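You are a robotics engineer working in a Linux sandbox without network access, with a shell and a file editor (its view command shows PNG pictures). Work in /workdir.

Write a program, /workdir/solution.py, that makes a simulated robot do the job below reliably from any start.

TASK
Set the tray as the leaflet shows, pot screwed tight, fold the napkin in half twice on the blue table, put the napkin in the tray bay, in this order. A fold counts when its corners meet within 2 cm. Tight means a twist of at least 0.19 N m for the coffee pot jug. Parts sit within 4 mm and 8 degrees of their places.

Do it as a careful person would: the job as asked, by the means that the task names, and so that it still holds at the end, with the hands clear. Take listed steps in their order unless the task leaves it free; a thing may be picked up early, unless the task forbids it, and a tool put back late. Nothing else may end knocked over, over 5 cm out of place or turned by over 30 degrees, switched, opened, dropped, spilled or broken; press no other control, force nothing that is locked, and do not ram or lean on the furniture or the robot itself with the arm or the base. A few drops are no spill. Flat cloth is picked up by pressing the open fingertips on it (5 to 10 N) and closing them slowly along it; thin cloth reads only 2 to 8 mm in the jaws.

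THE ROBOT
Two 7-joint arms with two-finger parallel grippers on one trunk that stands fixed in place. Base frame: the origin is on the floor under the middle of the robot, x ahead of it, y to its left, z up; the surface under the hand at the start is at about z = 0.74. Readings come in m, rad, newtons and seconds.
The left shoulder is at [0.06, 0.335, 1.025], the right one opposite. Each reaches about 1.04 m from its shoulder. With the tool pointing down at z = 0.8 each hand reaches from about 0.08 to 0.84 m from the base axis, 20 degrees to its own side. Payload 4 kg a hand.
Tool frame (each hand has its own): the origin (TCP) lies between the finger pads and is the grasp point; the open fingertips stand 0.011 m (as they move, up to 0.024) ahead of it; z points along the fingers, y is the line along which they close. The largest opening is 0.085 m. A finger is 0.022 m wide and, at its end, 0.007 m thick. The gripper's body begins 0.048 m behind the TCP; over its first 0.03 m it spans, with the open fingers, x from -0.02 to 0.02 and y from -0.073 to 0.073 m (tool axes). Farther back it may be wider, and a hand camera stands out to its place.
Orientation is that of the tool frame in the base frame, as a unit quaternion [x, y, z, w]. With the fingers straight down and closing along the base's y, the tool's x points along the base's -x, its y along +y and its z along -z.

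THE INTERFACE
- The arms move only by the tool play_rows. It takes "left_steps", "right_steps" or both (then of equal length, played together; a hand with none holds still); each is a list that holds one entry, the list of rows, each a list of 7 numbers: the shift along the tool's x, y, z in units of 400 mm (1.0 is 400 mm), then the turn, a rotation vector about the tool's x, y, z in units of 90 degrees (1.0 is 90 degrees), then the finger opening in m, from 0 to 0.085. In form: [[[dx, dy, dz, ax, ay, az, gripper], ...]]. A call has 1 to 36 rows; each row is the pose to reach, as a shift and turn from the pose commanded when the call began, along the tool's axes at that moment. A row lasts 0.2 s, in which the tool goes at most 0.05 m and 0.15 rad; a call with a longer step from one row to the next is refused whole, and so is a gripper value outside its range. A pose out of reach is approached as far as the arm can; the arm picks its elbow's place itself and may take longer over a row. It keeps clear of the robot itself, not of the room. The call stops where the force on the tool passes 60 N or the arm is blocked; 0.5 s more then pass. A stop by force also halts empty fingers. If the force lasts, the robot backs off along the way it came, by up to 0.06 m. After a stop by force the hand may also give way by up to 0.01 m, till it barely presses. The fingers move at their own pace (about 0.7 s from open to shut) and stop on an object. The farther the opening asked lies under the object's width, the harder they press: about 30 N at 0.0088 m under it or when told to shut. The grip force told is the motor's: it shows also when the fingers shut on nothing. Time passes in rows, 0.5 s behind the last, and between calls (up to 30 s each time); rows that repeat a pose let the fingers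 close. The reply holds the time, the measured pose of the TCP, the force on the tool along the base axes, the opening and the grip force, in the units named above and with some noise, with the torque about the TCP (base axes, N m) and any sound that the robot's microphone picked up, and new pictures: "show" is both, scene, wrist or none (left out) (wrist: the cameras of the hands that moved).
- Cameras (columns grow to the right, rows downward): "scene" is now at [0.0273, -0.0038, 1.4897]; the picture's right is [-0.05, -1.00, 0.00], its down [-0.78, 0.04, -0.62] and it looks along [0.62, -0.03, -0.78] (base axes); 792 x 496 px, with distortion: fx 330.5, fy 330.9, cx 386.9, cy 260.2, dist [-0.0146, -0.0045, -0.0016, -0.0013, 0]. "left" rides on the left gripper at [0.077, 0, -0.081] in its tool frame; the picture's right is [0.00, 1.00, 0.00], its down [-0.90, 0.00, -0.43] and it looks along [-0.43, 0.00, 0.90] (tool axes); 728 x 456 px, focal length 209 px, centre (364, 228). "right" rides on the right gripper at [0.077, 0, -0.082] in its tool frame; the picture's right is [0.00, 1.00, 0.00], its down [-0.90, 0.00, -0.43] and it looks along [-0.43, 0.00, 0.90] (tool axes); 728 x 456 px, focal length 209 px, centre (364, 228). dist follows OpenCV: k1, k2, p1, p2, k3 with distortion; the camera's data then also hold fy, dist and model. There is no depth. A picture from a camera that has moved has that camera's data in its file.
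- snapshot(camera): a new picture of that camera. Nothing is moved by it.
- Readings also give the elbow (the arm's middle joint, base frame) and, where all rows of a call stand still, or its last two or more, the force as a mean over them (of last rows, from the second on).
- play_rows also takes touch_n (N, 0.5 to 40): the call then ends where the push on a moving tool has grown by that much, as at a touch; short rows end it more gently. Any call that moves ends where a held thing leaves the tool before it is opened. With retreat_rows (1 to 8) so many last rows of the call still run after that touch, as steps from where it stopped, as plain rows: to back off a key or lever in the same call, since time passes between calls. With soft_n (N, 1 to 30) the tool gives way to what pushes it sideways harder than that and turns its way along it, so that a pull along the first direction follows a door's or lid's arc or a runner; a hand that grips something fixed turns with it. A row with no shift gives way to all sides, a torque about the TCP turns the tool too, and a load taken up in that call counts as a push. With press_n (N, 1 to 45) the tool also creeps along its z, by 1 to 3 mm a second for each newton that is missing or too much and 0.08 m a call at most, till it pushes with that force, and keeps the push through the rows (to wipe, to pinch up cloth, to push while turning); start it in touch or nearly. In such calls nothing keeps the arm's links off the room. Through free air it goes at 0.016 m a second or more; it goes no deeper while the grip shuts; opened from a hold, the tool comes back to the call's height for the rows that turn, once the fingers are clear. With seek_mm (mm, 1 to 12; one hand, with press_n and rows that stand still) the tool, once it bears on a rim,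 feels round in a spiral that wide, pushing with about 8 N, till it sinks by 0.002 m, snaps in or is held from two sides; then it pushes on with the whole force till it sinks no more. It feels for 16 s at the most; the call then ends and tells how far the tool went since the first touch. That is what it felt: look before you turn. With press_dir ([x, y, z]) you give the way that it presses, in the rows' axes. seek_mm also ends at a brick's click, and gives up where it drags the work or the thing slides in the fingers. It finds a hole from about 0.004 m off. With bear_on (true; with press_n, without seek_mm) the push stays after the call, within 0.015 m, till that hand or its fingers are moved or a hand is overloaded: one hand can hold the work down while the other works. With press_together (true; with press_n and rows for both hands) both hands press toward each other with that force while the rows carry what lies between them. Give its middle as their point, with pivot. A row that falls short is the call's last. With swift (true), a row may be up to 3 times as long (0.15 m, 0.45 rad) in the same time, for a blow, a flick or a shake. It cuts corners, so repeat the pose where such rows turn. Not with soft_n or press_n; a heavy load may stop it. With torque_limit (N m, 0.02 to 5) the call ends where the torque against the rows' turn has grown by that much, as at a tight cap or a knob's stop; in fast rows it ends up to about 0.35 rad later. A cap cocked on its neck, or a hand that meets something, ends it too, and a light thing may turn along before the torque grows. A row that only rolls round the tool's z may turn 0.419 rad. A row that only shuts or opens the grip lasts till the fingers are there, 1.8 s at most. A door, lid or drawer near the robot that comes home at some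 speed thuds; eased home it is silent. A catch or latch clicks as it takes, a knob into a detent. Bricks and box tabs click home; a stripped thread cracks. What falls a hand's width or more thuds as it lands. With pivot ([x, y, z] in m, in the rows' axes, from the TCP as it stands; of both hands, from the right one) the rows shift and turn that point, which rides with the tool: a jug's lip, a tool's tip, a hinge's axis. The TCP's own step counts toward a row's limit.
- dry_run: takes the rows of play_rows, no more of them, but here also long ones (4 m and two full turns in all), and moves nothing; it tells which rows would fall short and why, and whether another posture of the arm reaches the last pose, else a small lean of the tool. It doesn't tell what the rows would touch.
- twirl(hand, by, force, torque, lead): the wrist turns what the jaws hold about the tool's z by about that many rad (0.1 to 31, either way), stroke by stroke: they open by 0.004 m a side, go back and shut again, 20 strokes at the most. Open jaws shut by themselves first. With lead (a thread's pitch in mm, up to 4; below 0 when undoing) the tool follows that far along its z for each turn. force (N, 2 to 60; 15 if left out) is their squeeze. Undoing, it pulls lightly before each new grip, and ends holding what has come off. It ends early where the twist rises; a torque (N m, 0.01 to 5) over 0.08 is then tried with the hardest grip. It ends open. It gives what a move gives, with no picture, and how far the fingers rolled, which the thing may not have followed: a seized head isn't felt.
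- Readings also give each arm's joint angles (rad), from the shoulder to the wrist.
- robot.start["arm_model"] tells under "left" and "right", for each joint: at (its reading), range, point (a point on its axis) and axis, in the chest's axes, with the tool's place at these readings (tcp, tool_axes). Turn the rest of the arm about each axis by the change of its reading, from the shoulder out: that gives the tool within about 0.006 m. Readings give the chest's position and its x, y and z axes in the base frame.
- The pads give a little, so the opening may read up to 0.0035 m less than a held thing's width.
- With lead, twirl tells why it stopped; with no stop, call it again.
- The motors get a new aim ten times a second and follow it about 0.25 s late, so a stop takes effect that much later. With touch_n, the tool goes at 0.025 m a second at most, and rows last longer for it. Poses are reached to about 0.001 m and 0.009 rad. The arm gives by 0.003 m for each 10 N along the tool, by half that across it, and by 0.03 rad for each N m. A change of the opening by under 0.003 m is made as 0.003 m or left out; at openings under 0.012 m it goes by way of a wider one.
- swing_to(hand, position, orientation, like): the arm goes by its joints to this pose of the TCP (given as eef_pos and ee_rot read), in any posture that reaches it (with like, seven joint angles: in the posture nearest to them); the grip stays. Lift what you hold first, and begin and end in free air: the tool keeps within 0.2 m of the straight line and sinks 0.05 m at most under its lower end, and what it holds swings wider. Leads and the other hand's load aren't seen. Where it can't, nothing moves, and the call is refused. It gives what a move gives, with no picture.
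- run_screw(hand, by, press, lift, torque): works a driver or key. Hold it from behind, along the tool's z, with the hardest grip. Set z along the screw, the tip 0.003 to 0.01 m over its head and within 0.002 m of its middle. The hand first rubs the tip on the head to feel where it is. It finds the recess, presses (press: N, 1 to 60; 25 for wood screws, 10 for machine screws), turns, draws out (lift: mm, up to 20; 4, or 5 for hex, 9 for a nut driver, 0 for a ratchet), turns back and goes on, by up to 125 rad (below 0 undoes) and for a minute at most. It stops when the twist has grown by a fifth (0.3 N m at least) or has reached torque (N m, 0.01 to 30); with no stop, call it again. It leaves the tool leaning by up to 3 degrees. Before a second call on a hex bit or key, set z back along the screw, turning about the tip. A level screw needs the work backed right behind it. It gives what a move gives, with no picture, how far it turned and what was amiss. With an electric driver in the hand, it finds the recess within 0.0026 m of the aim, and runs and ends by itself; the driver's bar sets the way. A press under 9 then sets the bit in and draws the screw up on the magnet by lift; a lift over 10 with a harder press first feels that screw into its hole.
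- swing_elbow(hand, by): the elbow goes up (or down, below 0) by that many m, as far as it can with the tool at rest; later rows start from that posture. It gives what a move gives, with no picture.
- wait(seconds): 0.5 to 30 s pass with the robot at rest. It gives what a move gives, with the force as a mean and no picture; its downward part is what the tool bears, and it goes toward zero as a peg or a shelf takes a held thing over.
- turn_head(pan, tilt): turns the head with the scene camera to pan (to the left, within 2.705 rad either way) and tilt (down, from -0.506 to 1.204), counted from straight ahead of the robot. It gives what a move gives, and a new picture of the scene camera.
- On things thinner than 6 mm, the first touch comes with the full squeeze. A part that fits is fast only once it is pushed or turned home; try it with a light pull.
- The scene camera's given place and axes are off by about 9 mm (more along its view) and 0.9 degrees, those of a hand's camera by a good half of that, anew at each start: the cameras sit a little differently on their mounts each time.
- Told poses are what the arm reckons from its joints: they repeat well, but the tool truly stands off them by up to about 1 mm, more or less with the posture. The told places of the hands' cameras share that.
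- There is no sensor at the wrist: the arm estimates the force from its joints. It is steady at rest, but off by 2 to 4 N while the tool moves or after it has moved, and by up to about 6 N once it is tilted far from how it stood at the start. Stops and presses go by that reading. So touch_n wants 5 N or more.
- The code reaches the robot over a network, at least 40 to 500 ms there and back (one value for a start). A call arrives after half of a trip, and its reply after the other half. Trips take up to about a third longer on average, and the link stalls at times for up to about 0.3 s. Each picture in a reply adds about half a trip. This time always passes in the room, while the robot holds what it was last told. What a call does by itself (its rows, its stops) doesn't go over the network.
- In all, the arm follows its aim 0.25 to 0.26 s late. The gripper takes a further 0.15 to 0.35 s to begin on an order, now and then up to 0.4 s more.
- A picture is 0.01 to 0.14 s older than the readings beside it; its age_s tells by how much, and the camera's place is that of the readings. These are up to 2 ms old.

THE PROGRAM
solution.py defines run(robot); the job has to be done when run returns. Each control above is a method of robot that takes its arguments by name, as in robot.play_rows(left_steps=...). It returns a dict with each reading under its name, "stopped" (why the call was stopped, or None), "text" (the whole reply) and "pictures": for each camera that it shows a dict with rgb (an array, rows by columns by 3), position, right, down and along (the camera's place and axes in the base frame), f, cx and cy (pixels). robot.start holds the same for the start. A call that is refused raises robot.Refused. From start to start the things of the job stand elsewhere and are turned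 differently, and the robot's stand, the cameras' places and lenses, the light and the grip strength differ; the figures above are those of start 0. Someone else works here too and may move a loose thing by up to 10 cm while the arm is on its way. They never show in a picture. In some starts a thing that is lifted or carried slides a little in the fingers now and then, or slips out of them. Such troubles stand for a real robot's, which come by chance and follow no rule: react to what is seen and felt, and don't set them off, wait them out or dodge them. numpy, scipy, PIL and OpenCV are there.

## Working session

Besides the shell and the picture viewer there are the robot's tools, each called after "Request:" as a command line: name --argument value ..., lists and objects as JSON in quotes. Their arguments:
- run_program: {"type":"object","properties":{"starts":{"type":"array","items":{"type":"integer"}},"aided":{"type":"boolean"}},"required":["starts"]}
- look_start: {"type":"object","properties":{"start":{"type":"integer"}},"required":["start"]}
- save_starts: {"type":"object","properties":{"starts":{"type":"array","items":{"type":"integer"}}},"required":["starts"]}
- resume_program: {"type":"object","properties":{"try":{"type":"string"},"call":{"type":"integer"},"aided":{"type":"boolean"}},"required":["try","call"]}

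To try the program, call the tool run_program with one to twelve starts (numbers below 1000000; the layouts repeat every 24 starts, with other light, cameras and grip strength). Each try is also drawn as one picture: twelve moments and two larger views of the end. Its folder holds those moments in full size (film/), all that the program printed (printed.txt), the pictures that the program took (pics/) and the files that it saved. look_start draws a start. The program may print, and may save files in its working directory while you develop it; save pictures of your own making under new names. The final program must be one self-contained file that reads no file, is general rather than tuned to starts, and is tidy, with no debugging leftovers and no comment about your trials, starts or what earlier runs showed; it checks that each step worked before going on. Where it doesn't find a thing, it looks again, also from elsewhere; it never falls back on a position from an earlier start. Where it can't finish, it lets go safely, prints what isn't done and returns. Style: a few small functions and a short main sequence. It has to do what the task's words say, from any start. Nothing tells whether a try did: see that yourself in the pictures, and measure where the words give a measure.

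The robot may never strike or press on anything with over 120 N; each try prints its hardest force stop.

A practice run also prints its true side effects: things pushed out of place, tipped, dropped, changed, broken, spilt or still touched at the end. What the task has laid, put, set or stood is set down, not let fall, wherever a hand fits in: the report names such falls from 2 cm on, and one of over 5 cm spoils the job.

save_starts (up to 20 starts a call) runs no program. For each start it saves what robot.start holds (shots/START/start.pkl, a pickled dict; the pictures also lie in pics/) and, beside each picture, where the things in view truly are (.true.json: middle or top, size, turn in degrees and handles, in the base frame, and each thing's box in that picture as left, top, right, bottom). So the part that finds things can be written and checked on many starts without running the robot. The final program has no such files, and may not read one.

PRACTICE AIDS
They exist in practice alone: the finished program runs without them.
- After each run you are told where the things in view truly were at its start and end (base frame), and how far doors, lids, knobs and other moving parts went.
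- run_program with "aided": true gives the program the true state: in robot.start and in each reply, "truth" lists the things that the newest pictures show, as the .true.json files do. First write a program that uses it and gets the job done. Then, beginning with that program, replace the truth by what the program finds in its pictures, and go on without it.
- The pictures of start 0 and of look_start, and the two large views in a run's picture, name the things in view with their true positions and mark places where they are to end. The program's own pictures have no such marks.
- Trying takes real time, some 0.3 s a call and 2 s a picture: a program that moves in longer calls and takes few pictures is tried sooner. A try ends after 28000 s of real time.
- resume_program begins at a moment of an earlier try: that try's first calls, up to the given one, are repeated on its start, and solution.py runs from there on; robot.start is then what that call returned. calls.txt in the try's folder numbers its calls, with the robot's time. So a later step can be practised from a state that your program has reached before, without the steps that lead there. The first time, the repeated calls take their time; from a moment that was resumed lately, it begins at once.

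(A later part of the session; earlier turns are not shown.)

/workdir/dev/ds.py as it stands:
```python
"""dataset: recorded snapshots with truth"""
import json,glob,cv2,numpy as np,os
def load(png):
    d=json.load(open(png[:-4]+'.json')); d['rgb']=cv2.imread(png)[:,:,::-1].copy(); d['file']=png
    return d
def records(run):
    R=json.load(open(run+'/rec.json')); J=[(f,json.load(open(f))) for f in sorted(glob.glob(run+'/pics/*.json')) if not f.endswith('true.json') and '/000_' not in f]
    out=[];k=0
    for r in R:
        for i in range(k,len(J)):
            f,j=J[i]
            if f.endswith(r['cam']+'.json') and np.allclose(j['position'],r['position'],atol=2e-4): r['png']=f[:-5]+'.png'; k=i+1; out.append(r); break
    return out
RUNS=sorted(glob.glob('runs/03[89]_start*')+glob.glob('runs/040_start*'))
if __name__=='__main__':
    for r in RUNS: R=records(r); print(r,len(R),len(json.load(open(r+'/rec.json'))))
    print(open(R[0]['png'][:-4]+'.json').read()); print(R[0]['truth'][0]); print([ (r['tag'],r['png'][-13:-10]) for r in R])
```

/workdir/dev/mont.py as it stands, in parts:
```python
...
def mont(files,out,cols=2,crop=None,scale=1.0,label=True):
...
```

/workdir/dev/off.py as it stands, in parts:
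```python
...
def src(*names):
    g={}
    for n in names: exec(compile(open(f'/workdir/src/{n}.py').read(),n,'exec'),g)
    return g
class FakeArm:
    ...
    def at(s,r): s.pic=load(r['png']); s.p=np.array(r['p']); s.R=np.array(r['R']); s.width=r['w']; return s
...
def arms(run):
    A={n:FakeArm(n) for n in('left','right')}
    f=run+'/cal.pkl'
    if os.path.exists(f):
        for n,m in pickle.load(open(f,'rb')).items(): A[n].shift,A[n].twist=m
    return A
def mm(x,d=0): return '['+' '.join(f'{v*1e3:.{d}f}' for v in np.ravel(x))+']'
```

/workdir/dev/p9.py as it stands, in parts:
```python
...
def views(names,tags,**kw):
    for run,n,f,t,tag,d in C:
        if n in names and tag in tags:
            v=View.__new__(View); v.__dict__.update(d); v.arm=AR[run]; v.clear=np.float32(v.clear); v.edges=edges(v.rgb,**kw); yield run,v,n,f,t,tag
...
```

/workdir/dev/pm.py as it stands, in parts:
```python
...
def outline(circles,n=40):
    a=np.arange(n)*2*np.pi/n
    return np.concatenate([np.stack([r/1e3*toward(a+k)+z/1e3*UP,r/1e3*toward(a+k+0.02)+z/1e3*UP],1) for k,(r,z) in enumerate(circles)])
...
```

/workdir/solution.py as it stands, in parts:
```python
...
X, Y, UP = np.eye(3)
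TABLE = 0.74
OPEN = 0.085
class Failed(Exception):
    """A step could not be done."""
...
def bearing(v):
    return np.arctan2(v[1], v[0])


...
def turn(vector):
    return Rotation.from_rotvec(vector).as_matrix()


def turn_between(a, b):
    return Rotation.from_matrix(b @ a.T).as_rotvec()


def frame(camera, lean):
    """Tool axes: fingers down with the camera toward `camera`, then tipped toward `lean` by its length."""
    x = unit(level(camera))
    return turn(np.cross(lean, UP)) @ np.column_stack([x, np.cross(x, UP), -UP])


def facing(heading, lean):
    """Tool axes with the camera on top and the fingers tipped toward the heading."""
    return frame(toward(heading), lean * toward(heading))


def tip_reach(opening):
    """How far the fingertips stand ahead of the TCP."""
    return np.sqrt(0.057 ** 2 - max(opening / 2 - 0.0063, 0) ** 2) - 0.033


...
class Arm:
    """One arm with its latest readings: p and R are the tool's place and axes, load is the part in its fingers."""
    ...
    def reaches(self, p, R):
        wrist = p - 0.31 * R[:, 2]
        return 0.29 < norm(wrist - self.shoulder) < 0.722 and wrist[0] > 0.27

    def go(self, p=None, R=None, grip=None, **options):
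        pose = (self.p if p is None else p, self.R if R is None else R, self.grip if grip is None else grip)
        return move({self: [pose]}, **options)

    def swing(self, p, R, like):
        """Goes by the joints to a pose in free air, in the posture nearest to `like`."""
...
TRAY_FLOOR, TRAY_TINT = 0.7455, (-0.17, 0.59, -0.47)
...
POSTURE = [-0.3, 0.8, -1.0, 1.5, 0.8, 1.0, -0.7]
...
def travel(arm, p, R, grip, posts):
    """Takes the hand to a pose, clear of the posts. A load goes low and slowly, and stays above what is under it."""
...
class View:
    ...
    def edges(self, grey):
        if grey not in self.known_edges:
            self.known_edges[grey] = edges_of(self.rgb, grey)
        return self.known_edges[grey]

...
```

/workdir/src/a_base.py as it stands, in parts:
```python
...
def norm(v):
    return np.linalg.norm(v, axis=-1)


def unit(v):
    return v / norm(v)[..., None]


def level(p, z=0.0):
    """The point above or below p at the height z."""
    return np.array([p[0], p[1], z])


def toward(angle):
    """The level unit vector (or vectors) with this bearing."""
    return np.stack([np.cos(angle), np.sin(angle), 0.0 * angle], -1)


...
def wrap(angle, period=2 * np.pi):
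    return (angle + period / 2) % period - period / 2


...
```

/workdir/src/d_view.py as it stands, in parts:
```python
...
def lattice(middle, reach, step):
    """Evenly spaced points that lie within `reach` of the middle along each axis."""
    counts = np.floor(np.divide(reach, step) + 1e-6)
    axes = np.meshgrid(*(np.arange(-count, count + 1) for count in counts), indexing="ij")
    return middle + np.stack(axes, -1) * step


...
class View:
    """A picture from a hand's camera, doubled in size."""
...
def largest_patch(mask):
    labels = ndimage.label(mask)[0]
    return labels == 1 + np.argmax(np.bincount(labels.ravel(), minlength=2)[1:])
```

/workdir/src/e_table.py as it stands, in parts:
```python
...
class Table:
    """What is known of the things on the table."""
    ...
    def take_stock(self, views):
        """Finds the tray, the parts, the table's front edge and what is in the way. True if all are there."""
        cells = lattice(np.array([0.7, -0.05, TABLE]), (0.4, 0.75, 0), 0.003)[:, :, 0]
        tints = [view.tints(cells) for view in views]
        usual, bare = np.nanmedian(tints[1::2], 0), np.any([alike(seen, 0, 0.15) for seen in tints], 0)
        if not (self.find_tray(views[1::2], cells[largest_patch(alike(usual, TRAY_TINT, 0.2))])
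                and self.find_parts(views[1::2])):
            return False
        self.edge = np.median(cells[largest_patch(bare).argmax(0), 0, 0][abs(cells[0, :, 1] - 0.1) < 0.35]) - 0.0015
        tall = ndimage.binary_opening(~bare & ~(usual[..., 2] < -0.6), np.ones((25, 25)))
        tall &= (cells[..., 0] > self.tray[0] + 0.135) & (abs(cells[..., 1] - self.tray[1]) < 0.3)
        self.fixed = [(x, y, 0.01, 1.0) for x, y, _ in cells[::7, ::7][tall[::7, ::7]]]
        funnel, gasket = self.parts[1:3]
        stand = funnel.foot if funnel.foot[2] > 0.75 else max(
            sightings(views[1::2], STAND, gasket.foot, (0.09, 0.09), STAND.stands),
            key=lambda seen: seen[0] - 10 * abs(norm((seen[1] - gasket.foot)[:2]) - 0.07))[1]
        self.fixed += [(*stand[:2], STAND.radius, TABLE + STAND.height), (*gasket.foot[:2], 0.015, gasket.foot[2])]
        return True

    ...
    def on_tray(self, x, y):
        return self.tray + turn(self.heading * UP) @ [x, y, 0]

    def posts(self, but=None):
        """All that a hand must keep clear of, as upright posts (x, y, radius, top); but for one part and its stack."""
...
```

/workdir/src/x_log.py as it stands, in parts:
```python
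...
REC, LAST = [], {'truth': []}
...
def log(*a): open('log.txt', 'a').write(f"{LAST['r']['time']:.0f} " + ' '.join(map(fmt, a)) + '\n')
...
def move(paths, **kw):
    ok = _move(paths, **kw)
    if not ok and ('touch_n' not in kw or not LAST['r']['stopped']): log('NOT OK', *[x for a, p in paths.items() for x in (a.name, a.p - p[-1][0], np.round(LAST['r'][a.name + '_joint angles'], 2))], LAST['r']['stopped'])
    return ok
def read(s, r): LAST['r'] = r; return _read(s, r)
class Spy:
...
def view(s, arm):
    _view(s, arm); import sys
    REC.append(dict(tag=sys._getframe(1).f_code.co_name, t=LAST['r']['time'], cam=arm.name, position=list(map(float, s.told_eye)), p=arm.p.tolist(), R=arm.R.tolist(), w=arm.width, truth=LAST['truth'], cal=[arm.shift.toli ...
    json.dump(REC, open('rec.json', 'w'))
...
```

View /workdir/v/m.png

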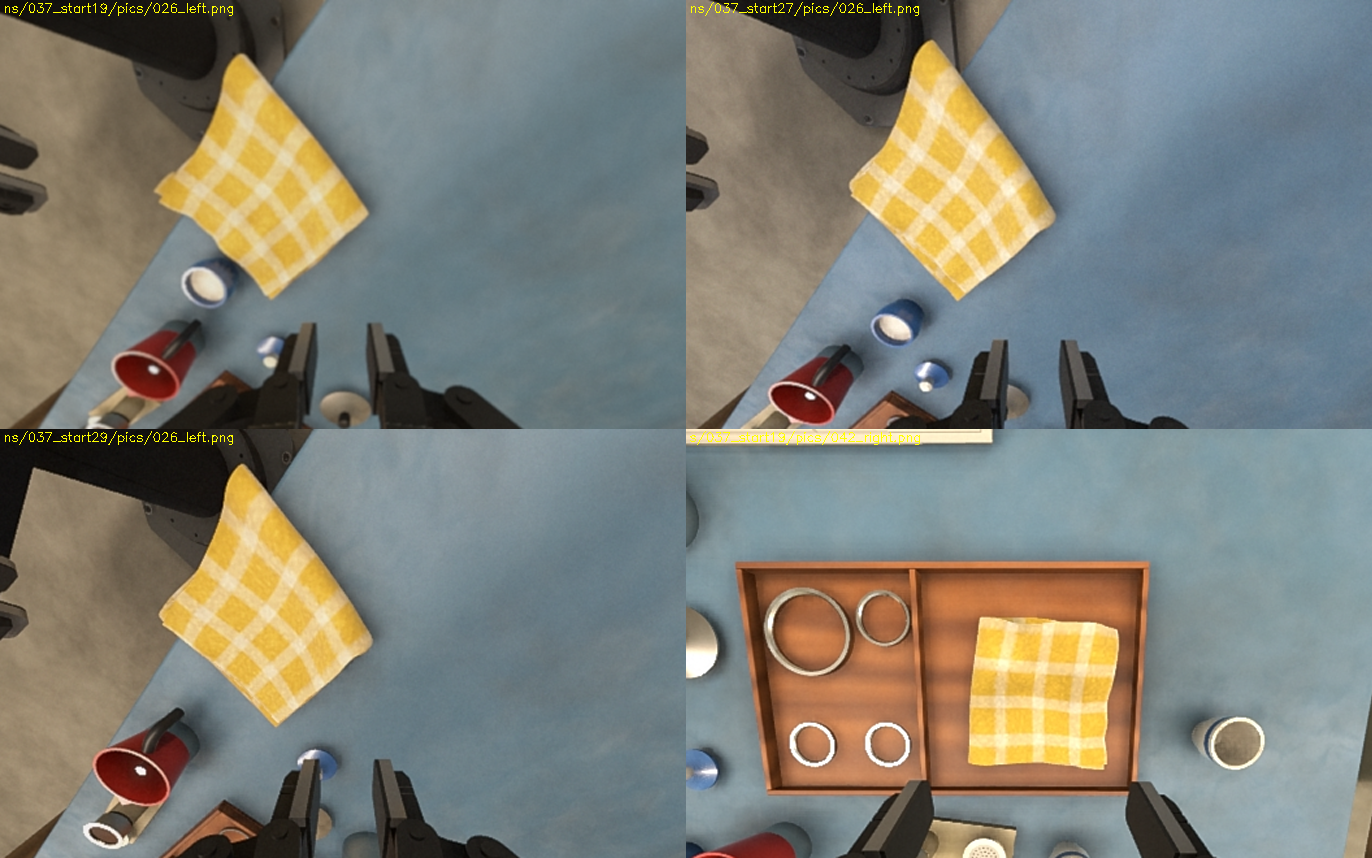

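```bash
cd /workdir; cat > dev/q5.py <<'E'
from off import *
G=src('a_base','b_kinds','c_plan','d_view'); globals().update(G); ims=[]
def cloth(views,middle,z):
    cells=lattice(level(middle,z),(0.33,0.33,0),0.0015)[:,:,0]
    tints=np.array([v.tints(cells) for v in views])
    y=((tints@[0.3,-1,-1]>float(sys.argv[1]))&(tints[...,2]<-0.5)).any(0)
    m=ndimage.binary_fill_holes(largest_patch(ndimage.binary_closing(ndimage.binary_opening(y),np.ones((13,13)))))
    return cells,m,y,tints
def corners(P):
    a=wrap(np.radians(cv2.minAreaRect(np.float32(P[:,:2]))[2]),np.pi/2)
    return P[(P@toward(a+np.pi/4+np.arange(4)*np.pi/2).T).argmax(0)]
for run in RUNS[4:]:
    A=arms(run); R=[r for r in records(run) if r['tag']=='survey' and r['cam']=='left']
    C=np.array([t for r in R for t in r['truth'] if t['name']=='napkin'][0]['own_corners'])
    V=[View(A[r['cam']].at(r)) for r in R]
    cells,m,y,t=cloth(V,np.array([0.62,0.25,0]),0.741); K=corners(cells[m]); E=np.array([k-C[norm(C-k).argmin()] for k in K])
    out=[(e@unit(k-K.mean(0))) for e,k in zip(E,K)]
    print(run[5:],mm(E[:,:2]),'outward',mm(out),'area',round(m.sum()*.0015**2,4),np.nanpercentile(t[:,m],[10,50,90],axis=(0,1)).round(2).T.tolist())
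    if len(ims)<6: ims.append(np.uint8(np.dstack([m*255,y*255,y*0]))[::-1,::-1])
mont(ims,'v/m.png',3)
E
rm -f v/m.png; python dev/q5.py 0.25
```

```text
039_start0 [0 -4 4 -4 1 4 -3 2] outward [-2 -5 -4 -4] area 0.088 [[0.12, 0.29, 0.45], [0.22, 0.31, 0.38], [-0.98, -0.59, -0.36]]
039_start10 [1 -3 6 -4 3 4 -1 2] outward [-1 -7 -5 -3] area 0.0881 [[0.13, 0.31, 0.46], [0.28, 0.35, 0.4], [-0.98, -0.59, -0.37]]
039_start13 [-0 -4 3 -3 2 2 -3 2] outward [-4 -5 -3 -3] area 0.0875 [[0.09, 0.27, 0.44], [0.23, 0.32, 0.39], [-0.99, -0.62, -0.37]]
039_start2 [-0 -3 5 -4 4 2 -4 2] outward [-2 -6 -4 -3] area 0.0879 [[0.09, 0.28, 0.43], [0.19, 0.28, 0.36], [-0.94, -0.58, -0.33]]
039_start3 [0 -7 4 -6 4 -1 -1 -1] outward [-3 -7 -3 0] area 0.0879 [[0.14, 0.31, 0.47], [0.28, 0.34, 0.39], [-1.0, -0.61, -0.37]]
039_start9 [-1 -1 4 -1 1 3 -2 2] outward [-1 -4 -3 -3] area 0.0882 [[0.09, 0.28, 0.46], [0.29, 0.35, 0.4], [-1.04, -0.65, -0.39]]
040_start1 [-1 -2 4 -5 4 1 -2 2] outward [-3 -6 -2 -2] area 0.0881 [[0.09, 0.27, 0.45], [0.27, 0.34, 0.4], [-0.99, -0.61, -0.36]]
040_start11 [-3 -3 2 -3 1 2 -4 1] outward [-4 -4 -2 -4] area 0.0884 [[0.1, 0.29, 0.46], [0.29, 0.35, 0.41], [-1.0, -0.62, -0.37]]
040_start12 [-3 -3 3 -6 3 1 -1 4] outward [-4 -6 -3 -3] area 0.0879 [[0.11, 0.29, 0.44], [0.28, 0.34, 0.4], [-1.0, -0.61, -0.37]]
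040_start14 [-1 -5 5 -4 2 4 -3 2] outward [-4 -6 -4 -4] area 0.0879 [[0.11, 0.29, 0.46], [0.2, 0.3, 0.38], [-0.99, -0.6, -0.36]]
040_start15 [2 -3 6 -3 4 3 -0 1] outward [-2 -6 -4 -1] area 0.0877 [[0.06, 0.24, 0.42], [0.26, 0.33, 0.39], [-1.0, -0.62, -0.37]]
040_start16 [1 -5 8 -4 4 4 0 0] outward [-3 -8 -5 0] area 0.0884 [[0.09, 0.29, 0.46], [0.27, 0.34, 0.39], [-1.01, -0.61, -0.37]]
040_start17 [-1 -4 4 -3 2 2 -3 0] outward [-3 -5 -3 -1] area 0.0881 [[0.07, 0.26, 0.43], [0.28, 0.35, 0.4], [-1.0, -0.61, -0.37]]
040_start4 [-2 -4 4 -3 2 4 -3 3] outward [-4 -5 -4 -4] area 0.0881 [[0.12, 0.31, 0.49], [0.28, 0.34, 0.39], [-1.01, -0.6, -0.37]]
040_start5 [-1 -4 5 -4 2 1 -3 -1] outward [-4 -6 -2 -2] area 0.0877 [[0.04, 0.23, 0.4], [0.27, 0.34, 0.39], [-1.0, -0.62, -0.37]]
040_start6 [0 -4 4 -3 3 2 -2 2] outward [-2 -5 -4 -2] area 0.088 [[0.09, 0.27, 0.44], [0.26, 0.33, 0.39], [-1.01, -0.61, -0.37]]
040_start7 [-2 -4 4 -4 4 3 -1 2] outward [-4 -6 -4 -2] area 0.0878 [[0.09, 0.27, 0.44], [0.23, 0.31, 0.38], [-0.99, -0.6, -0.35]]
040_start8 [-3 -3 5 -3 2 2 -2 3] outward [-3 -5 -3 -3] area 0.0879 [[0.09, 0.28, 0.46], [0.3, 0.35, 0.41], [-1.02, -0.63, -0.38]]
```

View /workdir/v/m.png

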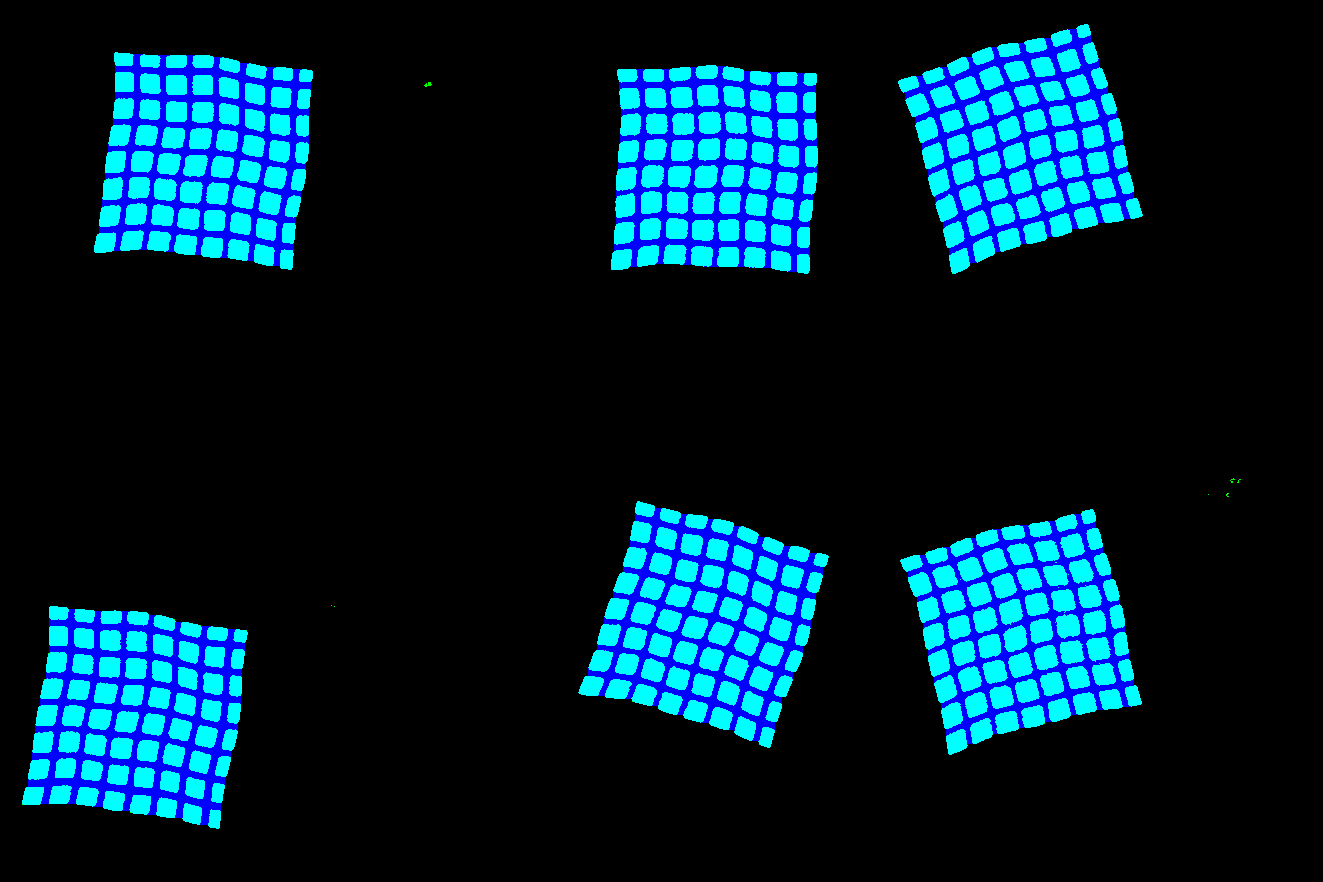

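```bash
cd /workdir; cat > src/g_napkin.py <<'E'
# ---------------------------------------------------------------- the napkin

def napkin_corners(views, middle, height=0.002):
    """The far left, near left, near right and far right corners of the napkin's outline."""
    cells = lattice(level(middle, TABLE + height), (0.36, 0.36, 0), 0.0015)[:, :, 0]
    yellow = np.any([(tints @ [0.3, -1, -1] > 0.25) & (tints[..., 2] < -0.5)
                     for tints in (view.tints(cells) for view in views)], 0)
    cloth = cells[largest_patch(ndimage.binary_closing(ndimage.binary_opening(yellow), np.ones((13, 13))))]
    if len(cloth) < 3000:
        raise Failed("the napkin is not to be seen")
    heading = wrap(np.radians(cv2.minAreaRect(np.float32(cloth[:, :2]))[2]), np.pi / 2)
    ways = toward(heading + np.pi / 4 + np.arange(4) * np.pi / 2)
    return (cloth[(cloth @ ways.T).argmax(0)] + 0.0035 * ways) * [1, 1, 0]


def by_tips(tips, axes, grips):
    """The tool's poses that put its fingertips at these places, with the same or as many axes and openings."""
    tips = np.reshape(tips, (-1, 3))
    axes, grips = np.broadcast_to(axes, (len(tips), 3, 3)), np.broadcast_to(grips, len(tips))
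    return [(tip - R[:, 2] * tip_reach(grip), R, grip) for tip, R, grip in zip(tips, axes, grips)]


def line(start, end, count):
    return np.linspace(start, end, count + 1)[1:]


def slide_napkin(arm, table, corners, goal):
    """Presses the open fingertips on the flat napkin and draws it to the goal, square to the table."""
    middle, yaw = corners.mean(0), bearing(corners[0] + corners[3] - corners[1] - corners[2])
    lead = 0.11 * unit(goal - middle)
    R = facing(wrap(bearing(lead) + 0.8, np.pi) - 0.8, 0)
    travel(arm, *by_tips(middle + lead + 0.79 * UP, R, OPEN)[0], table.posts())
    arm.go(arm.p - (arm.tip[2] - 0.745) * UP, step=0.02)
    move({arm: [(arm.p, arm.R, OPEN)] * 3}, press_n=5)
    shares = line(0, 1, 30)
    spins = turn(-yaw * np.outer(shares, UP))
    tips = middle + np.outer(shares, goal - middle) + spins @ (arm.tip - middle)
    move({arm: by_tips(tips, spins @ arm.R, OPEN)}, press_n=5)
    arm.go(arm.p + 0.05 * UP)


def pinch(spots):
    """Pinches up flat cloth with both hands at once. True if both hold it."""
    for rises in ([0.035], [0.022, 0.012, 0.003, 0.001, 0]):
        move({arm: by_tips(spot + np.outer(np.add(rises, 0.742 + 0.011 * abs(R[2, 0])), UP), R, 0.042)
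              for arm, (spot, R) in spots.items()})
    widths = [0.042] * 3 + [*line(0.042, 0.012, 9)] + [0.0] * 2
    move({arm: [(arm.p, arm.R, width) for width in widths] for arm in spots}, press_n=7)
    log('pinch', np.array([arm.width for arm in spots]))
    return all(0.001 < arm.width < 0.007 for arm in spots)


def hoist(arms, shift, spin, count):
    """Lifts held cloth, straight up at first."""
    shares = line(0, 1, count)[:, None]
    move({arm: by_tips(arm.tip + shift * shares ** [2, 2, 1], turn(spin * shares) @ arm.R, 0) for arm in arms})


def lay(arms, way, hang, floor, last):
    """Lays down cloth that hangs so far from the hands, drawing it out along the way, to the height `last`."""
    first = arms[0].tip[2] - floor
    curve = np.r_[line([0, first], [0.01, hang + 0.008], 2), line([0.01, hang + 0.008], [0.055, hang - 0.016], 5),
                  line([0.055, hang - 0.016], [sweep_of(hang, last), last], 12)]
    move({arm: by_tips(level(arm.tip, floor) + curve @ [way, UP], arm.R, 0) for arm in arms})


def sweep_of(hang, last):
    return 0.055 + 1.12 * (hang - 0.016 - last)


def let_go(arms, opening=0.024):
    """Opens the fingers a little and draws them off the cloth."""
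    poses = {}
    for arm in arms:
        back = arm.tip - 0.035 * arm.R[:, 2]
        tips = [*[arm.tip] * 4, *line(arm.tip, back, 3), back + 0.06 * UP - 0.03 * X]
        poses[arm] = by_tips(tips, arm.R, [0.012, 0.018] + [opening] * 6)
    move(poses)


def scoop(arm, corner, heading, depth, side):
    """Grips all the layers at a corner that hangs over the table's edge, with one finger under them."""
    way = toward(heading)
    R = frame(side * np.cross(UP, way), 0.6 * way)
    across, under = R[:, 1] * np.sign(R[2, 1]), level(corner, TABLE) + depth * way
    out, low = under - (depth + 0.013) * way, -0.035 * UP
    move({arm: by_tips(out + 0.02 * UP + across * OPEN / 2, R, OPEN)})
    tips = np.r_[line(out + 0.02 * UP, out + low, 3), line(out + low, under + low, 3), line(under + low, under + 0.005 * UP, 5)]
    move({arm: by_tips(tips + across * OPEN / 2, R, OPEN)})
    log('scoop', depth, 'F', arm.force, arm.tip - tips[-1] - across * OPEN / 2)
    widths = [*np.linspace(0.075, 0.012, 8), 0, 0]
    move({arm: by_tips(tips[-1] + np.outer([OPEN, *widths[:-1]], across / 2), R, widths)})
    log('scooped', np.array([arm.width]))


def flip(ends):
    """Turns the held end of the strip over, each hand rolling half a turn on its way to its end (tip, axes)."""
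    rows, poses = np.arange(1, 37)[:, None], {}
    marks = [0, 3, 12, 25, 28, 34, 36]
    roll, gone = np.interp(rows, [0, 25], [0, np.pi]), np.interp(rows, marks, [0, 0.07, 0.24, 0.45, 0.62, 0.96, 1])
    rise = np.interp(rows, marks, [0, 0.04, 0.075, 0.095, 0.095, 0.02, 0])
    for arm, (tip, R) in ends.items():
        axis = arm.R[:, 2] * np.sign(arm.R[0, 2])
        rest = turn_between(turn(np.pi * axis) @ arm.R, R)
        tips = arm.tip + (tip - arm.tip) * gone + rise * UP - arm.side * 0.008 * np.sin(roll) * X
        poses[arm] = by_tips(tips, turn(rest * gone) @ turn(roll * axis) @ arm.R, 0)
    return move(poses, swivel=0.149)


def edge_pinches(left, right, corners):
    """Where and how the hands pinch the middles of the napkin's left and right edges."""
    a, b = corners[:2].mean(0), corners[2:].mean(0)
    along = unit(a - b)
    near = 0.0025 * np.cross(UP, along)
    return {left: (a - 0.016 * along + near, frame(-along, 0 * X)),
            right: (b + 0.016 * along + near, frame(along, 0.2 * along))}


def take_napkin(left, right, table, goal):
    """Pinches the flat napkin at both ends of its middle line, first drawing it nearer if need be."""
    corners = table.napkin
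    for arm, place in ((left, [0.5, 0.4, 1.02]), (right, [0.48, -0.08, 1.02])):
        travel(arm, np.array(place), facing(-0.8 * arm.side, 0.1), OPEN, table.posts())
        arm.swing(arm.p, facing(-1.5 * arm.side, 0.1), POSTURE[:6] + [0.8])
    for _ in range(6):
        corners = napkin_corners([View(left), View(right)], corners.mean(0)); check('flat', corners)
        spots = edge_pinches(left, right, corners)
        hovers = {arm: by_tips(spot + 0.87 * UP, R, 0.042) for arm, (spot, R) in spots.items()}
        if not all(arm.reaches(p - rise * UP, R) for arm, [(p, R, _)] in hovers.items() for rise in (0, 0.13)):
            slide_napkin(left, table, corners, goal)
            left.go(level(goal, 1.0) + 0.15 * Y, frame(-Y, 0 * X))
            continue
        for arm, [pose] in hovers.items():
            travel(arm, *pose, table.posts())
        corners = napkin_corners([View(left), View(right)], corners.mean(0)); check('hover', corners)
        if pinch(edge_pinches(left, right, corners)):
            return
        let_go([left, right], 0.042)
    raise Failed("the napkin could not be pinched up")


def fold_first(left, right, spine):
    """Lifts the napkin by its middle line and lays it down doubled, with the fold's middle at `spine`."""
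    arms, span = (left, right), left.tip - right.tip
    hoist(arms, 0.1 * UP - 0.03 * X, 0 * X, 5)
    square = turn(0.15 * Y) @ turn(np.arctan2(span[0], span[1]) * UP)
    start = spine - sweep_of(0.129, 0.008) * X + 0.912 * UP
    move({arm: by_tips(start + arm.side * norm(span) / 2 * Y, square @ arm.R, 0) for arm in arms}, step=0.025)
    lay(arms, X, 0.129, TABLE, 0.008)
    let_go([right])
    move({left: by_tips(left.tip, frame(-Y, -0.5 * X), 0)}, swivel=0.08)


def fold_second(left, right, table, spine):
    """Turns the strip's left end over onto its right end: the left hand has the fold, the right takes the corners."""
    right.go(level(spine, 1.0) - 0.11 * X - 0.05 * Y, frame(Y, 0.1 * Y))
    _, held, lying, _ = corners = napkin_corners([View(right)], spine, 0.001); check('strip', corners)
    right.swing(level(spine, 0.87) - 0.16 * X, frame(toward(0.25 - np.pi / 2), 0.6 * toward(0.25)),
                [0.7, 1.1, -0.9, 1.5, 1.7, 1.1, 2.7])
    scoop(right, held - 0.02 * Y, 0.25, min(0.022, table.edge - held[0] - 0.008), -1)
    mirror = (held + lying)[1]
    flip({left: (np.array([left.tip[0] + 0.001, mirror - left.tip[1] - 0.005, 0.756]), frame(Y, -0.25 * X)),
          right: (np.array([right.tip[0] + lying[0] - held[0] + 0.006, mirror - right.tip[1] - 0.002, 0.753]),
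                  frame(toward(np.pi / 2 - 0.25), 0.6 * toward(-0.25)))})
    log('flipped', np.array([left.width, right.width]))
    aside = [*[right.tip] * 4, *line(right.tip, right.tip - 0.035 * Y + 0.003 * UP, 5)]
    move({left: by_tips([left.tip] * 9, left.R, [0.012, 0.018] + [0.024] * 7), right: by_tips(aside, right.R, 0.012)})
    let_go([left, right])
    left.go(level(lying, 0.92) + 0.07 * X + 0.02 * Y, frame(Y - X, -0.1 * Y))
    corners = napkin_corners([View(left)], lying, 0.001); check('square', corners)
    left.go(np.array([0.55, 0.4, 0.95]))
    return corners


def put_in_bay(arm, table, corners):
    """Takes the folded napkin by its four corners and lays it in the tray's bay."""
    way, corner, bay = toward(0.75), corners[2] + 0.005 * toward(0.75), level(table.on_tray(0, -0.082))
    arm.swing(corner - 0.02 * way + 0.86 * UP, frame(np.cross(UP, way), 0.6 * way), [0.1, 1.25, -1.2, 2.3, 2.2, 1.2, -0.3])
    scoop(arm, corner, 0.75, min(0.027, (table.edge - corner[0] - 0.004) / way[0] - 0.011), 1)
    hoist([arm], 0.27 * UP + 0.12 * way, 0.18 * np.cross(UP, way), 14)
    start = bay + (sweep_of(0.19, 0.014) - 0.07) * way + 0.97 * UP
    move({arm: by_tips([table.edge + 0.04, bay[1], 1.0], arm.R, 0)}, step=0.03)
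    move({arm: by_tips(start, arm.R, 0)}, step=0.02)
    lay([arm], -way, 0.19, TRAY_FLOOR, 0.014)
    let_go([arm], 0.03)
    arm.go(bay - 0.07 * X + 0.95 * UP, facing(0, 0.2), OPEN)
    corners = napkin_corners([View(arm)], bay, 0.014); check('bay', corners, bay)


def serve_napkin(left, right, table):
    spine = np.array([table.edge + 0.135 - OVER, STRIP_Y or max(table.tray[1] + 0.36, 0.1), 0])
    take_napkin(left, right, table, level(spine) + 0.06 * X + 0.01 * Y)
    fold_first(left, right, spine)
    put_in_bay(right, table, fold_second(left, right, table, spine))


E
python - <<'E'
s=open('/workdir/src/e_table.py').read()
s=s.replace("""        tall = ndimage.binary_opening(~bare & ~(usual[..., 2] < -0.6), np.ones((25, 25)))
        tall &= (cells[..., 0] > self.tray[0] + 0.135) & (abs(cells[..., 1] - self.tray[1]) < 0.3)
""","""        self.napkin = napkin_corners(views[::2], np.array([0.65, 0.28, 0]))
        behind = (cells[..., 0] > self.tray[0] + 0.135) & (abs(cells[..., 1] - self.tray[1]) < 0.25)
        tall = ndimage.binary_opening(~bare & behind, np.ones((25, 25)))
""")
open('/workdir/src/e_table.py','w').write(s)
E
cat >> src/x_log.py <<'E'
def mm(x): return '[' + ' '.join(str(int(round(v * 1e3))) for v in np.ravel(x)) + ']'
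def check(tag, K, ref=None):
    t = [t for t in LAST['truth'] if t['name'] == 'napkin']
    sides = mm(norm(K - np.roll(K, -1, 0)))
    if not t: return log(tag, 'sides', sides)
    C = np.array(t[0]['own_corners']); S = int(1e3 * max(norm(a - b) for a in C for b in C)); xe = LAST['edge']
    if tag in ('flat', 'hover'): log(tag, 'c', mm(K.mean(0)[:2]), 'sides', sides, 'err', mm([(k - C[norm(C - k).argmin()])[:2] for k in K]), 'top', t[0]['top_z'])
    if tag == 'strip':
        C = C[np.argsort(C[:, 1])]; a, b = C[:2][np.argsort(C[:2, 2])], C[2:][np.argsort(C[2:, 2])]
        s = f"strip top-low R{mm(a[1] - a[0])} L{mm(b[1] - b[0])} over{mm(xe - C[:, 0])} z{mm(C[:, 2] - TABLE)} seen-mean R{mm((K[2] - a.mean(0))[:2])} L{mm((K[1] - b.mean(0))[:2])} sides{sides}"; log(s); LAST['g'] = f"g{mm(a[1] - a[0])}{mm(b[1] - b[0])}"; LAST['C'] = C
        LAST['order'] = [int(norm(np.array(t[0]['own_corners']) - c).argmin()) for c in (*a, *b[::-1])]
    if tag in ('square', 'bay'):
        C = C[LAST['order']]; D = C - C.mean(0)
        log(f"{tag} S={S} x{mm(D[:, 0])} y{mm(D[:, 1])} z{mm(C[:, 2] - TABLE)} over{mm(xe - C[:, 0].mean())} seen-mean{mm((K[2] - C.mean(0))[:2])} sides{sides} top {t[0]['top_z']}", mm((K - ref)[:, :2]) if ref is not None else '')
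        print(tag, S, LAST['g'] if tag == 'square' else '')
def dice(robot): return np.random.default_rng(int(robot.start['pictures']['scene']['f'] * 1000))
E
cat > src/y_cloth.py <<'E'
OVER, STRIP_Y = 0.031, 0.16
def run(robot):
    robot = Spy(robot); left, right = Arm(robot, 'left'), Arm(robot, 'right')
    try:
        table = Table(left, right); LAST['edge'] = table.edge
        right.go(np.array([table.edge - 0.03, -0.12, 0.95]), facing(0, 0), 0.0); right.go(level(right.p, 0.755))
        right.go(right.p + 0.05 * X, step=0.002, touch_n=6); print('edge seen', round(table.edge, 4), 'touch', round(right.tip[0] + 0.011, 4), right.force, 'nominal', round(table.tray[0] - 0.255, 4))
        right.go(right.p - 0.02 * X); right.go(level(right.p, 0.97))
        serve_napkin(left, right, table)
    except Failed as e: print('FAILED', e)
E
cat > build.sh <<'E'
#!/bin/bash
cd /workdir; cat src/{a_base,b_kinds,c_plan,d_view,e_table,f_tray,g_napkin,x_log,$1}.py > solution.py; python -c "import solution"
E
chmod +x build.sh; ./build.sh y_cloth
```

```text
(no output)
```

Request:
run_program --starts '[115,125,123,106]' --aided true

```text
start 115: the program ran to its end; ended at 174 s after 65 calls; force stops 0; side effects: none; picture: runs/042_start115/film.png
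truly, at the start (base frame, m): coffee pot boiler middle [0.836, -0.073, 0.772], turned -102.0 degrees; coffee funnel middle [0.496, -0.315, 0.779], turned -97.0 degrees; filter gasket middle [0.487, -0.384, 0.762], turned -97.0 degrees; coffee pot lid middle [0.714, -0.078, 0.757], turned -68.0 degrees; demitasse middle [0.477, -0.476, 0.762], turned 150.0 degrees; demitasse middle [0.617, -0.626, 0.762], turned 51.0 degrees; blue sugar bowl middle [0.471, -0.034, 0.758], turned -80.0 degrees; sugar bowl lid middle [0.579, -0.07, 0.755], turned -172.0 degrees; coffee pot jug middle [0.487, -0.141, 0.775], turned 89.0 degrees; napkin middle [0.606, 0.219, 0.74], its own corners [[0.447, 0.374, 0.741], [0.452, 0.072, 0.741], [0.755, 0.07, 0.741], [0.751, 0.372, 0.742]], 100% lying open; blue table top [0.765, -0.1, 0.74], turned -90.0 degrees; tray bay top [0.67, -0.432, 0.745], turned -90.0 degrees; funnel rest middle [0.491, -0.35, 0.759], turned -97.0 degrees; coffee tray middle [0.67, -0.35, 0.75], turned -90.0 degrees
truly, at the end (base frame, m): coffee pot boiler middle [0.836, -0.073, 0.772], turned -102.0 degrees; coffee funnel middle [0.496, -0.315, 0.779], turned -97.0 degrees; filter gasket middle [0.487, -0.384, 0.762], turned -97.0 degrees; coffee pot lid middle [0.714, -0.078, 0.757], turned -68.0 degrees; demitasse middle [0.477, -0.476, 0.762], turned 150.0 degrees; demitasse middle [0.617, -0.626, 0.762], turned 51.0 degrees; blue sugar bowl middle [0.471, -0.034, 0.758], turned -80.0 degrees; sugar bowl lid middle [0.579, -0.07, 0.755], turned -172.0 degrees; coffee pot jug middle [0.487, -0.141, 0.775], turned 89.0 degrees; napkin middle [0.665, -0.428, 0.766], its own corners [[0.588, -0.499, 0.747], [0.61, -0.516, 0.747], [0.719, -0.368, 0.747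], [0.587, -0.494, 0.753]], 24% lying open; blue table top [0.765, -0.1, 0.74], turned -90.0 degrees; tray bay top [0.67, -0.432, 0.745], turned -90.0 degrees; coffee tray middle [0.67, -0.35, 0.75], turned -90.0 degrees; funnel rest middle [0.491, -0.35, 0.759], turned -97.0 degrees
edge seen 0.4075 touch 0.4057 [-1.6  0.3 -0.3] nominal 0.4165
square 52 g[-6 6 0][-4 6 1]
bay 185

start 125: the program ran to its end; ended at 185 s after 65 calls; force stops 0; side effects: none; picture: runs/042_start125/film.png
truly, at the start (base frame, m): coffee pot boiler middle [0.7, -0.075, 0.772], turned -90.0 degrees; coffee funnel middle [0.425, -0.244, 0.779], turned -86.0 degrees; filter gasket middle [0.43, -0.314, 0.762], turned -86.0 degrees; coffee pot lid middle [0.603, -0.097, 0.757], turned -91.0 degrees; demitasse middle [0.455, -0.478, 0.762], turned -108.0 degrees; demitasse middle [0.472, -0.63, 0.762], turned 56.0 degrees; blue sugar bowl middle [0.847, -0.047, 0.758], turned 162.0 degrees; sugar bowl lid middle [0.548, -0.012, 0.755], turned -84.0 degrees; coffee pot jug middle [0.41, -0.106, 0.775], turned 100.0 degrees; napkin middle [0.571, 0.205, 0.74], its own corners [[0.374, 0.306, 0.741], [0.467, 0.019, 0.741], [0.758, 0.107, 0.741], [0.664, 0.394, 0.742]], 100% lying open; tray bay top [0.62, -0.432, 0.745], turned -90.0 degrees; funnel rest middle [0.427, -0.279, 0.759], turned -86.0 degrees; coffee tray middle [0.62, -0.35, 0.75], turned -90.0 degrees
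truly, at the end (base frame, m): coffee pot boiler middle [0.7, -0.075, 0.772], turned -90.0 degrees; coffee funnel middle [0.425, -0.244, 0.779], turned -86.0 degrees; filter gasket middle [0.43, -0.314, 0.762], turned -86.0 degrees; coffee pot lid middle [0.603, -0.097, 0.757], turned -91.0 degrees; demitasse middle [0.455, -0.478, 0.762], turned -108.0 degrees; demitasse middle [0.472, -0.63, 0.762], turned 56.0 degrees; blue sugar bowl middle [0.847, -0.047, 0.758], turned 162.0 degrees; sugar bowl lid middle [0.548, -0.012, 0.755], turned -84.0 degrees; coffee pot jug middle [0.41, -0.106, 0.775], turned 100.0 degrees; napkin middle [0.618, -0.442, 0.752], its own corners [[0.544, -0.506, 0.758], [0.535, -0.499, 0.75], [0.542, -0.499, 0.747], [0.563, -0.508, 0.753]], 25% lying open; blue table top [0.715, -0.1, 0.74], turned -90.0 degrees; tray bay top [0.62, -0.432, 0.745], turned -90.0 degrees; coffee tray middle [0.62, -0.35, 0.75], turned -90.0 degrees; funnel rest middle [0.427, -0.279, 0.759], turned -86.0 degrees; coffee tray leaflet middle [0.889, -0.34, 0.873], turned -96.0 degrees
edge seen 0.3565 touch 0.3554 [-0.9 -0.4  0.3] nominal 0.3639
square 37 g[-6 8 0][12 -10 1]
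bay 29

start 123: the program ran to its end; ended at 178 s after 65 calls; force stops 0; side effects: none; picture: runs/042_start123/film.png
truly, at the start (base frame, m): coffee pot boiler middle [0.829, -0.126, 0.772], turned -115.0 degrees; coffee funnel middle [0.52, -0.388, 0.779], turned -96.0 degrees; filter gasket middle [0.512, -0.458, 0.762], turned -96.0 degrees; coffee pot lid middle [0.722, -0.093, 0.757], turned -93.0 degrees; demitasse middle [0.642, -0.683, 0.762], turned 11.0 degrees; demitasse middle [0.537, -0.553, 0.762], turned 161.0 degrees; blue sugar bowl middle [0.548, -0.074, 0.758], turned -85.0 degrees; sugar bowl lid middle [0.624, -0.128, 0.755], turned -107.0 degrees; coffee pot jug middle [0.529, -0.2, 0.775], turned 96.0 degrees; napkin middle [0.678, 0.186, 0.74], its own corners [[0.57, 0.38, 0.741], [0.487, 0.089, 0.741], [0.778, 0.0, 0.741], [0.86, 0.291, 0.742]], 100% lying open; blue table top [0.815, -0.15, 0.74], turned -90.0 degrees; tray bay top [0.72, -0.482, 0.745], turned -90.0 degrees; funnel rest middle [0.516, -0.423, 0.759], turned -96.0 degrees; coffee tray middle [0.72, -0.4, 0.75], turned -90.0 degrees
truly, at the end (base frame, m): coffee pot boiler middle [0.829, -0.126, 0.772], turned -115.0 degrees; coffee funnel middle [0.52, -0.388, 0.779], turned -96.0 degrees; filter gasket middle [0.512, -0.458, 0.762], turned -96.0 degrees; coffee pot lid middle [0.722, -0.093, 0.757], turned -93.0 degrees; demitasse middle [0.642, -0.683, 0.762], turned 11.0 degrees; demitasse middle [0.537, -0.553, 0.762], turned 161.0 degrees; blue sugar bowl middle [0.548, -0.074, 0.758], turned -85.0 degrees; sugar bowl lid middle [0.624, -0.128, 0.755], turned -107.0 degrees; coffee pot jug middle [0.529, -0.2, 0.775],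 turned 96.0 degrees; napkin middle [0.723, -0.485, 0.755], its own corners [[0.652, -0.561, 0.747], [0.636, -0.541, 0.747], [0.643, -0.536, 0.747], [0.658, -0.555, 0.75]], 25% lying open; blue table top [0.815, -0.15, 0.74], turned -90.0 degrees; tray bay top [0.72, -0.482, 0.745], turned -90.0 degrees; coffee tray middle [0.72, -0.4, 0.75], turned -90.0 degrees; funnel rest middle [0.516, -0.423, 0.759], turned -96.0 degrees; coffee tray leaflet middle [0.999, -0.43, 0.873], turned -102.0 degrees
edge seen 0.4555 touch 0.4549 [ 0.4 -0.3 -0.2] nominal 0.4642
square 32 g[-5 4 2][4 -7 1]
bay 26

start 106: the program ran to its end; ended at 177 s after 65 calls; force stops 0; side effects: none; picture: runs/042_start106/film.png
truly, at the start (base frame, m): coffee pot boiler middle [0.891, -0.11, 0.772], turned -92.0 degrees; coffee funnel middle [0.482, -0.268, 0.779], turned -85.0 degrees; filter gasket middle [0.488, -0.338, 0.762], turned -85.0 degrees; coffee pot lid middle [0.698, -0.054, 0.757], turned -78.0 degrees; demitasse middle [0.488, -0.432, 0.762], turned -109.0 degrees; demitasse middle [0.472, -0.582, 0.762], turned 137.0 degrees; blue sugar bowl middle [0.481, -0.033, 0.758], turned -105.0 degrees; sugar bowl lid middle [0.615, -0.082, 0.755], turned -90.0 degrees; coffee pot jug middle [0.473, -0.139, 0.775], turned -22.0 degrees; napkin middle [0.696, 0.169, 0.74], its own corners [[0.542, 0.329, 0.741], [0.537, 0.027, 0.741], [0.84, 0.016, 0.741], [0.846, 0.317, 0.742]], 100% lying open; blue table top [0.765, -0.1, 0.74], turned -90.0 degrees; tray bay top [0.67, -0.432, 0.745], turned -90.0 degrees; funnel rest middle [0.485, -0.303, 0.759], turned -85.0 degrees; coffee tray middle [0.67, -0.35, 0.75], turned -90.0 degrees
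truly, at the end (base frame, m): coffee pot boiler middle [0.891, -0.11, 0.772], turned -92.0 degrees; coffee funnel middle [0.482, -0.268, 0.779], turned -85.0 degrees; filter gasket middle [0.488, -0.338, 0.762], turned -85.0 degrees; coffee pot lid middle [0.698, -0.054, 0.757], turned -78.0 degrees; demitasse middle [0.488, -0.432, 0.762], turned -109.0 degrees; demitasse middle [0.472, -0.582, 0.762], turned 137.0 degrees; blue sugar bowl middle [0.481, -0.033, 0.758], turned -105.0 degrees; sugar bowl lid middle [0.615, -0.082, 0.755], turned -90.0 degrees; coffee pot jug middle [0.483, -0.197, 0.775], turned -14.0 degrees; napkin middle [0.667, -0.447, 0.751], its own corners [[0.595, -0.516, 0.747], [0.59, -0.508, 0.747], [0.591, -0.504, 0.747], [0.605, -0.516, 0.756]], 26% lying open; blue table top [0.765, -0.1, 0.74], turned -90.0 degrees; tray bay top [0.67, -0.432, 0.745], turned -90.0 degrees; coffee tray middle [0.67, -0.35, 0.75], turned -90.0 degrees; funnel rest middle [0.485, -0.303, 0.759], turned -85.0 degrees; coffee tray leaflet middle [0.912, -0.403, 0.873], turned -88.0 degrees
edge seen 0.4075 touch 0.4043 [ 1.3  0.8 -0.6] nominal 0.4143
square 37 g[-5 5 4][-5 6 0]
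bay 20
```

```bash
cd /workdir; for n in 115 125 123 106; do grep -v " fit " runs/042_start$n/log.txt | cut -c1-230; echo; done; ls runs/042_start123/pics | tr '\n' ' '
```

```text
67 flat c [603 221] sides [300 299 305 302] err [0 0 3 -3 1 0 3 1] top 0.742
75 hover c [603 221] sides [299 300 302 303] err [0 0 5 -2 2 0 1 -1] top 0.742
88 pinch [2.4 3.2]
90 NOT OK left [-2 0.2 -4.3] [-0.48 0.79 -0.73 1.53 0.58 1.04 1.16] right [-2.6 -0.8 -7.8] [0.26 1.06 -0.87 1.05 0.65 1.15 0.6] None
103 strip top-low R[-6 6 0] L[-4 6 1] over[21 27 20 24] z[-15 -15 -11 -10] seen-mean R[0 8] L[1 1] sides[127 294 146 308]
116 scoop 0.0134 F [-2.4 0.6 -1.9] [0.4 -0.4 1.3]
118 scooped [2]
126 flipped [2.7 2.4]
136 square S=52 x[10 4 -8 -5] y[-15 -13 11 16] z[-29 -29 3 11] over[26] seen-mean[-8 13] sides[126 116 148 163] top 0.757 
146 scoop 0.0257 F [-0.8 1.6 -1.4] [-0 -0.2 -0.3]
149 scooped [4]
174 bay S=185 x[93 -16 -38 -39] y[101 -47 -30 -25] z[7 7 7 13] over[-218] seen-mean[-38 -25] sides[111 142 134 145] top 0.808 [73 71 -38 72 -84 -62 50 -72]

68 flat c [567 205] sides [302 301 303 303] err [1 0 3 -2 1 -2 0 -1] top 0.742
76 hover c [567 206] sides [302 301 301 303] err [1 0 3 -1 2 -1 0 -1] top 0.742
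91 pinch [4.4 4.8]
107 strip top-low R[-6 8 0] L[12 -10 1] over[21 27 9 21] z[-15 -15 -1 -2] seen-mean R[3 2] L[-3 3] sides[122 302 143 304]
120 scoop 0.0104 F [0.8 -0.7 2] [-0.6 0.4 0.6]
123 scooped [2.3]
131 flipped [2.1 2.1]
145 square S=37 x[-3 -8 15 -3] y[-1 5 -3 -3] z[-20 -19 10 13] over[26] seen-mean[-4 -4] sides[156 146 144 147] top 0.769 
156 scoop 0.0201 F [0.4 -0.6 1] [-0.1 -0.1 -0.1]
159 scooped [4]
184 bay S=29 x[-4 -11 17 -2] y[4 4 -5 -3] z[7 10 13 18] over[-190] seen-mean[-11 5] sides[140 140 139 139] top 0.782 [76 50 -62 73 -84 -65 53 -87]

66 flat c [675 188] sides [303 302 301 303] err [0 -1 1 -2 3 -2 0 -2] top 0.742
75 hover c [676 189] sides [301 300 302 303] err [1 -1 3 -3 3 0 0 -1] top 0.742
91 pinch [2.3 3.1]
92 NOT OK left [-1.2 0.7 -6] [-0.28 1.01 -0.74 1.04 0.65 1.3 1.48] right [-0.9 -0.9 -8.9] [0.24 1.04 -0.8 1.04 0.61 1.11 0.39] None
106 strip top-low R[-5 4 2] L[4 -7 1] over[12 17 19 23] z[-27 -25 -15 -16] seen-mean R[10 3] L[1 -7] sides[122 292 127 307]
119 scoop 0.012 F [-1.6 1.2 -0.7] [-0.6 0.2 -0.5]
122 scooped [2.1]
130 flipped [2.3 2.1]
139 square S=32 x[-3 -6 10 -2] y[1 1 -3 1] z[-24 -21 6 2] over[22] seen-mean[-1 3] sides[152 140 136 146] top 0.76 
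150 scoop 0.0093 F [-0.5 1.1 -2.4] [0.2 0 0.1]
152 scooped [4.7]
178 bay S=26 x[-4 -11 11 5] y[12 7 -7 -13] z[7 7 10 7] over[-192] seen-mean[5 -8] sides[134 143 129 139] top 0.783 [79 62 -55 70 -67 -73 62 -76]

65 flat c [693 170] sides [302 304 304 304] err [2 -2 4 0 0 -1 1 -4] top 0.742
73 hover c [693 171] sides [302 301 302 302] err [3 -2 5 -1 1 0 0 -3] top 0.742
85 pinch [2 2]
101 strip top-low R[-5 5 4] L[-5 6 0] over[20 25 20 25] z[-21 -17 -11 -11] seen-mean R[0 7] L[0 -2] sides[124 293 145 306]
113 scoop 0.015 F [-1.2 -1.3 -1.1] [0.4 0.3 1]
116 scooped [2]
124 flipped [2 2]
138 square S=37 x[-3 -4 -2 11] y[1 1 1 -1] z[-20 -18 16 15] over[30] seen-mean[-2 -1] sides[153 137 142 147] top 0.767 
148 scoop 0.0218 F [-0.4 -0.8 -0.8] [-0.5 -0.3 0.3]
151 scooped [4.4]
177 bay S=20 x[-4 -5 0 10] y[7 3 -5 -5] z[7 7 7 16] over[-188] seen-mean[-1 -3] sides[142 146 142 143] top 0.777 [72 52 -70 66 -75 -80 67 -91]

000_left.json 000_left.png 000_right.json 000_right.png 000_scene.json 000_scene.png 005_left.json 005_left.png 006_right.json 006_right.png 008_left.json 008_left.png 009_right.json 009_right.png 012_left.json 012_left.png 013_right.json 013_right.png 015_left.json 015_left.png 016_right.json 016_right.png 019_left.json 019_left.png 020_right.json 020_right.png 022_left.json 022_left.png 023_right.json 023_right.png 037_left.json 037_left.png 038_right.json 038_right.png 042_left.json 042_left.png 043_right.json 043_right.png 057_right.json 057_right.png 070_left.json 070_left.png 086_right.json 086_right.png 
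```

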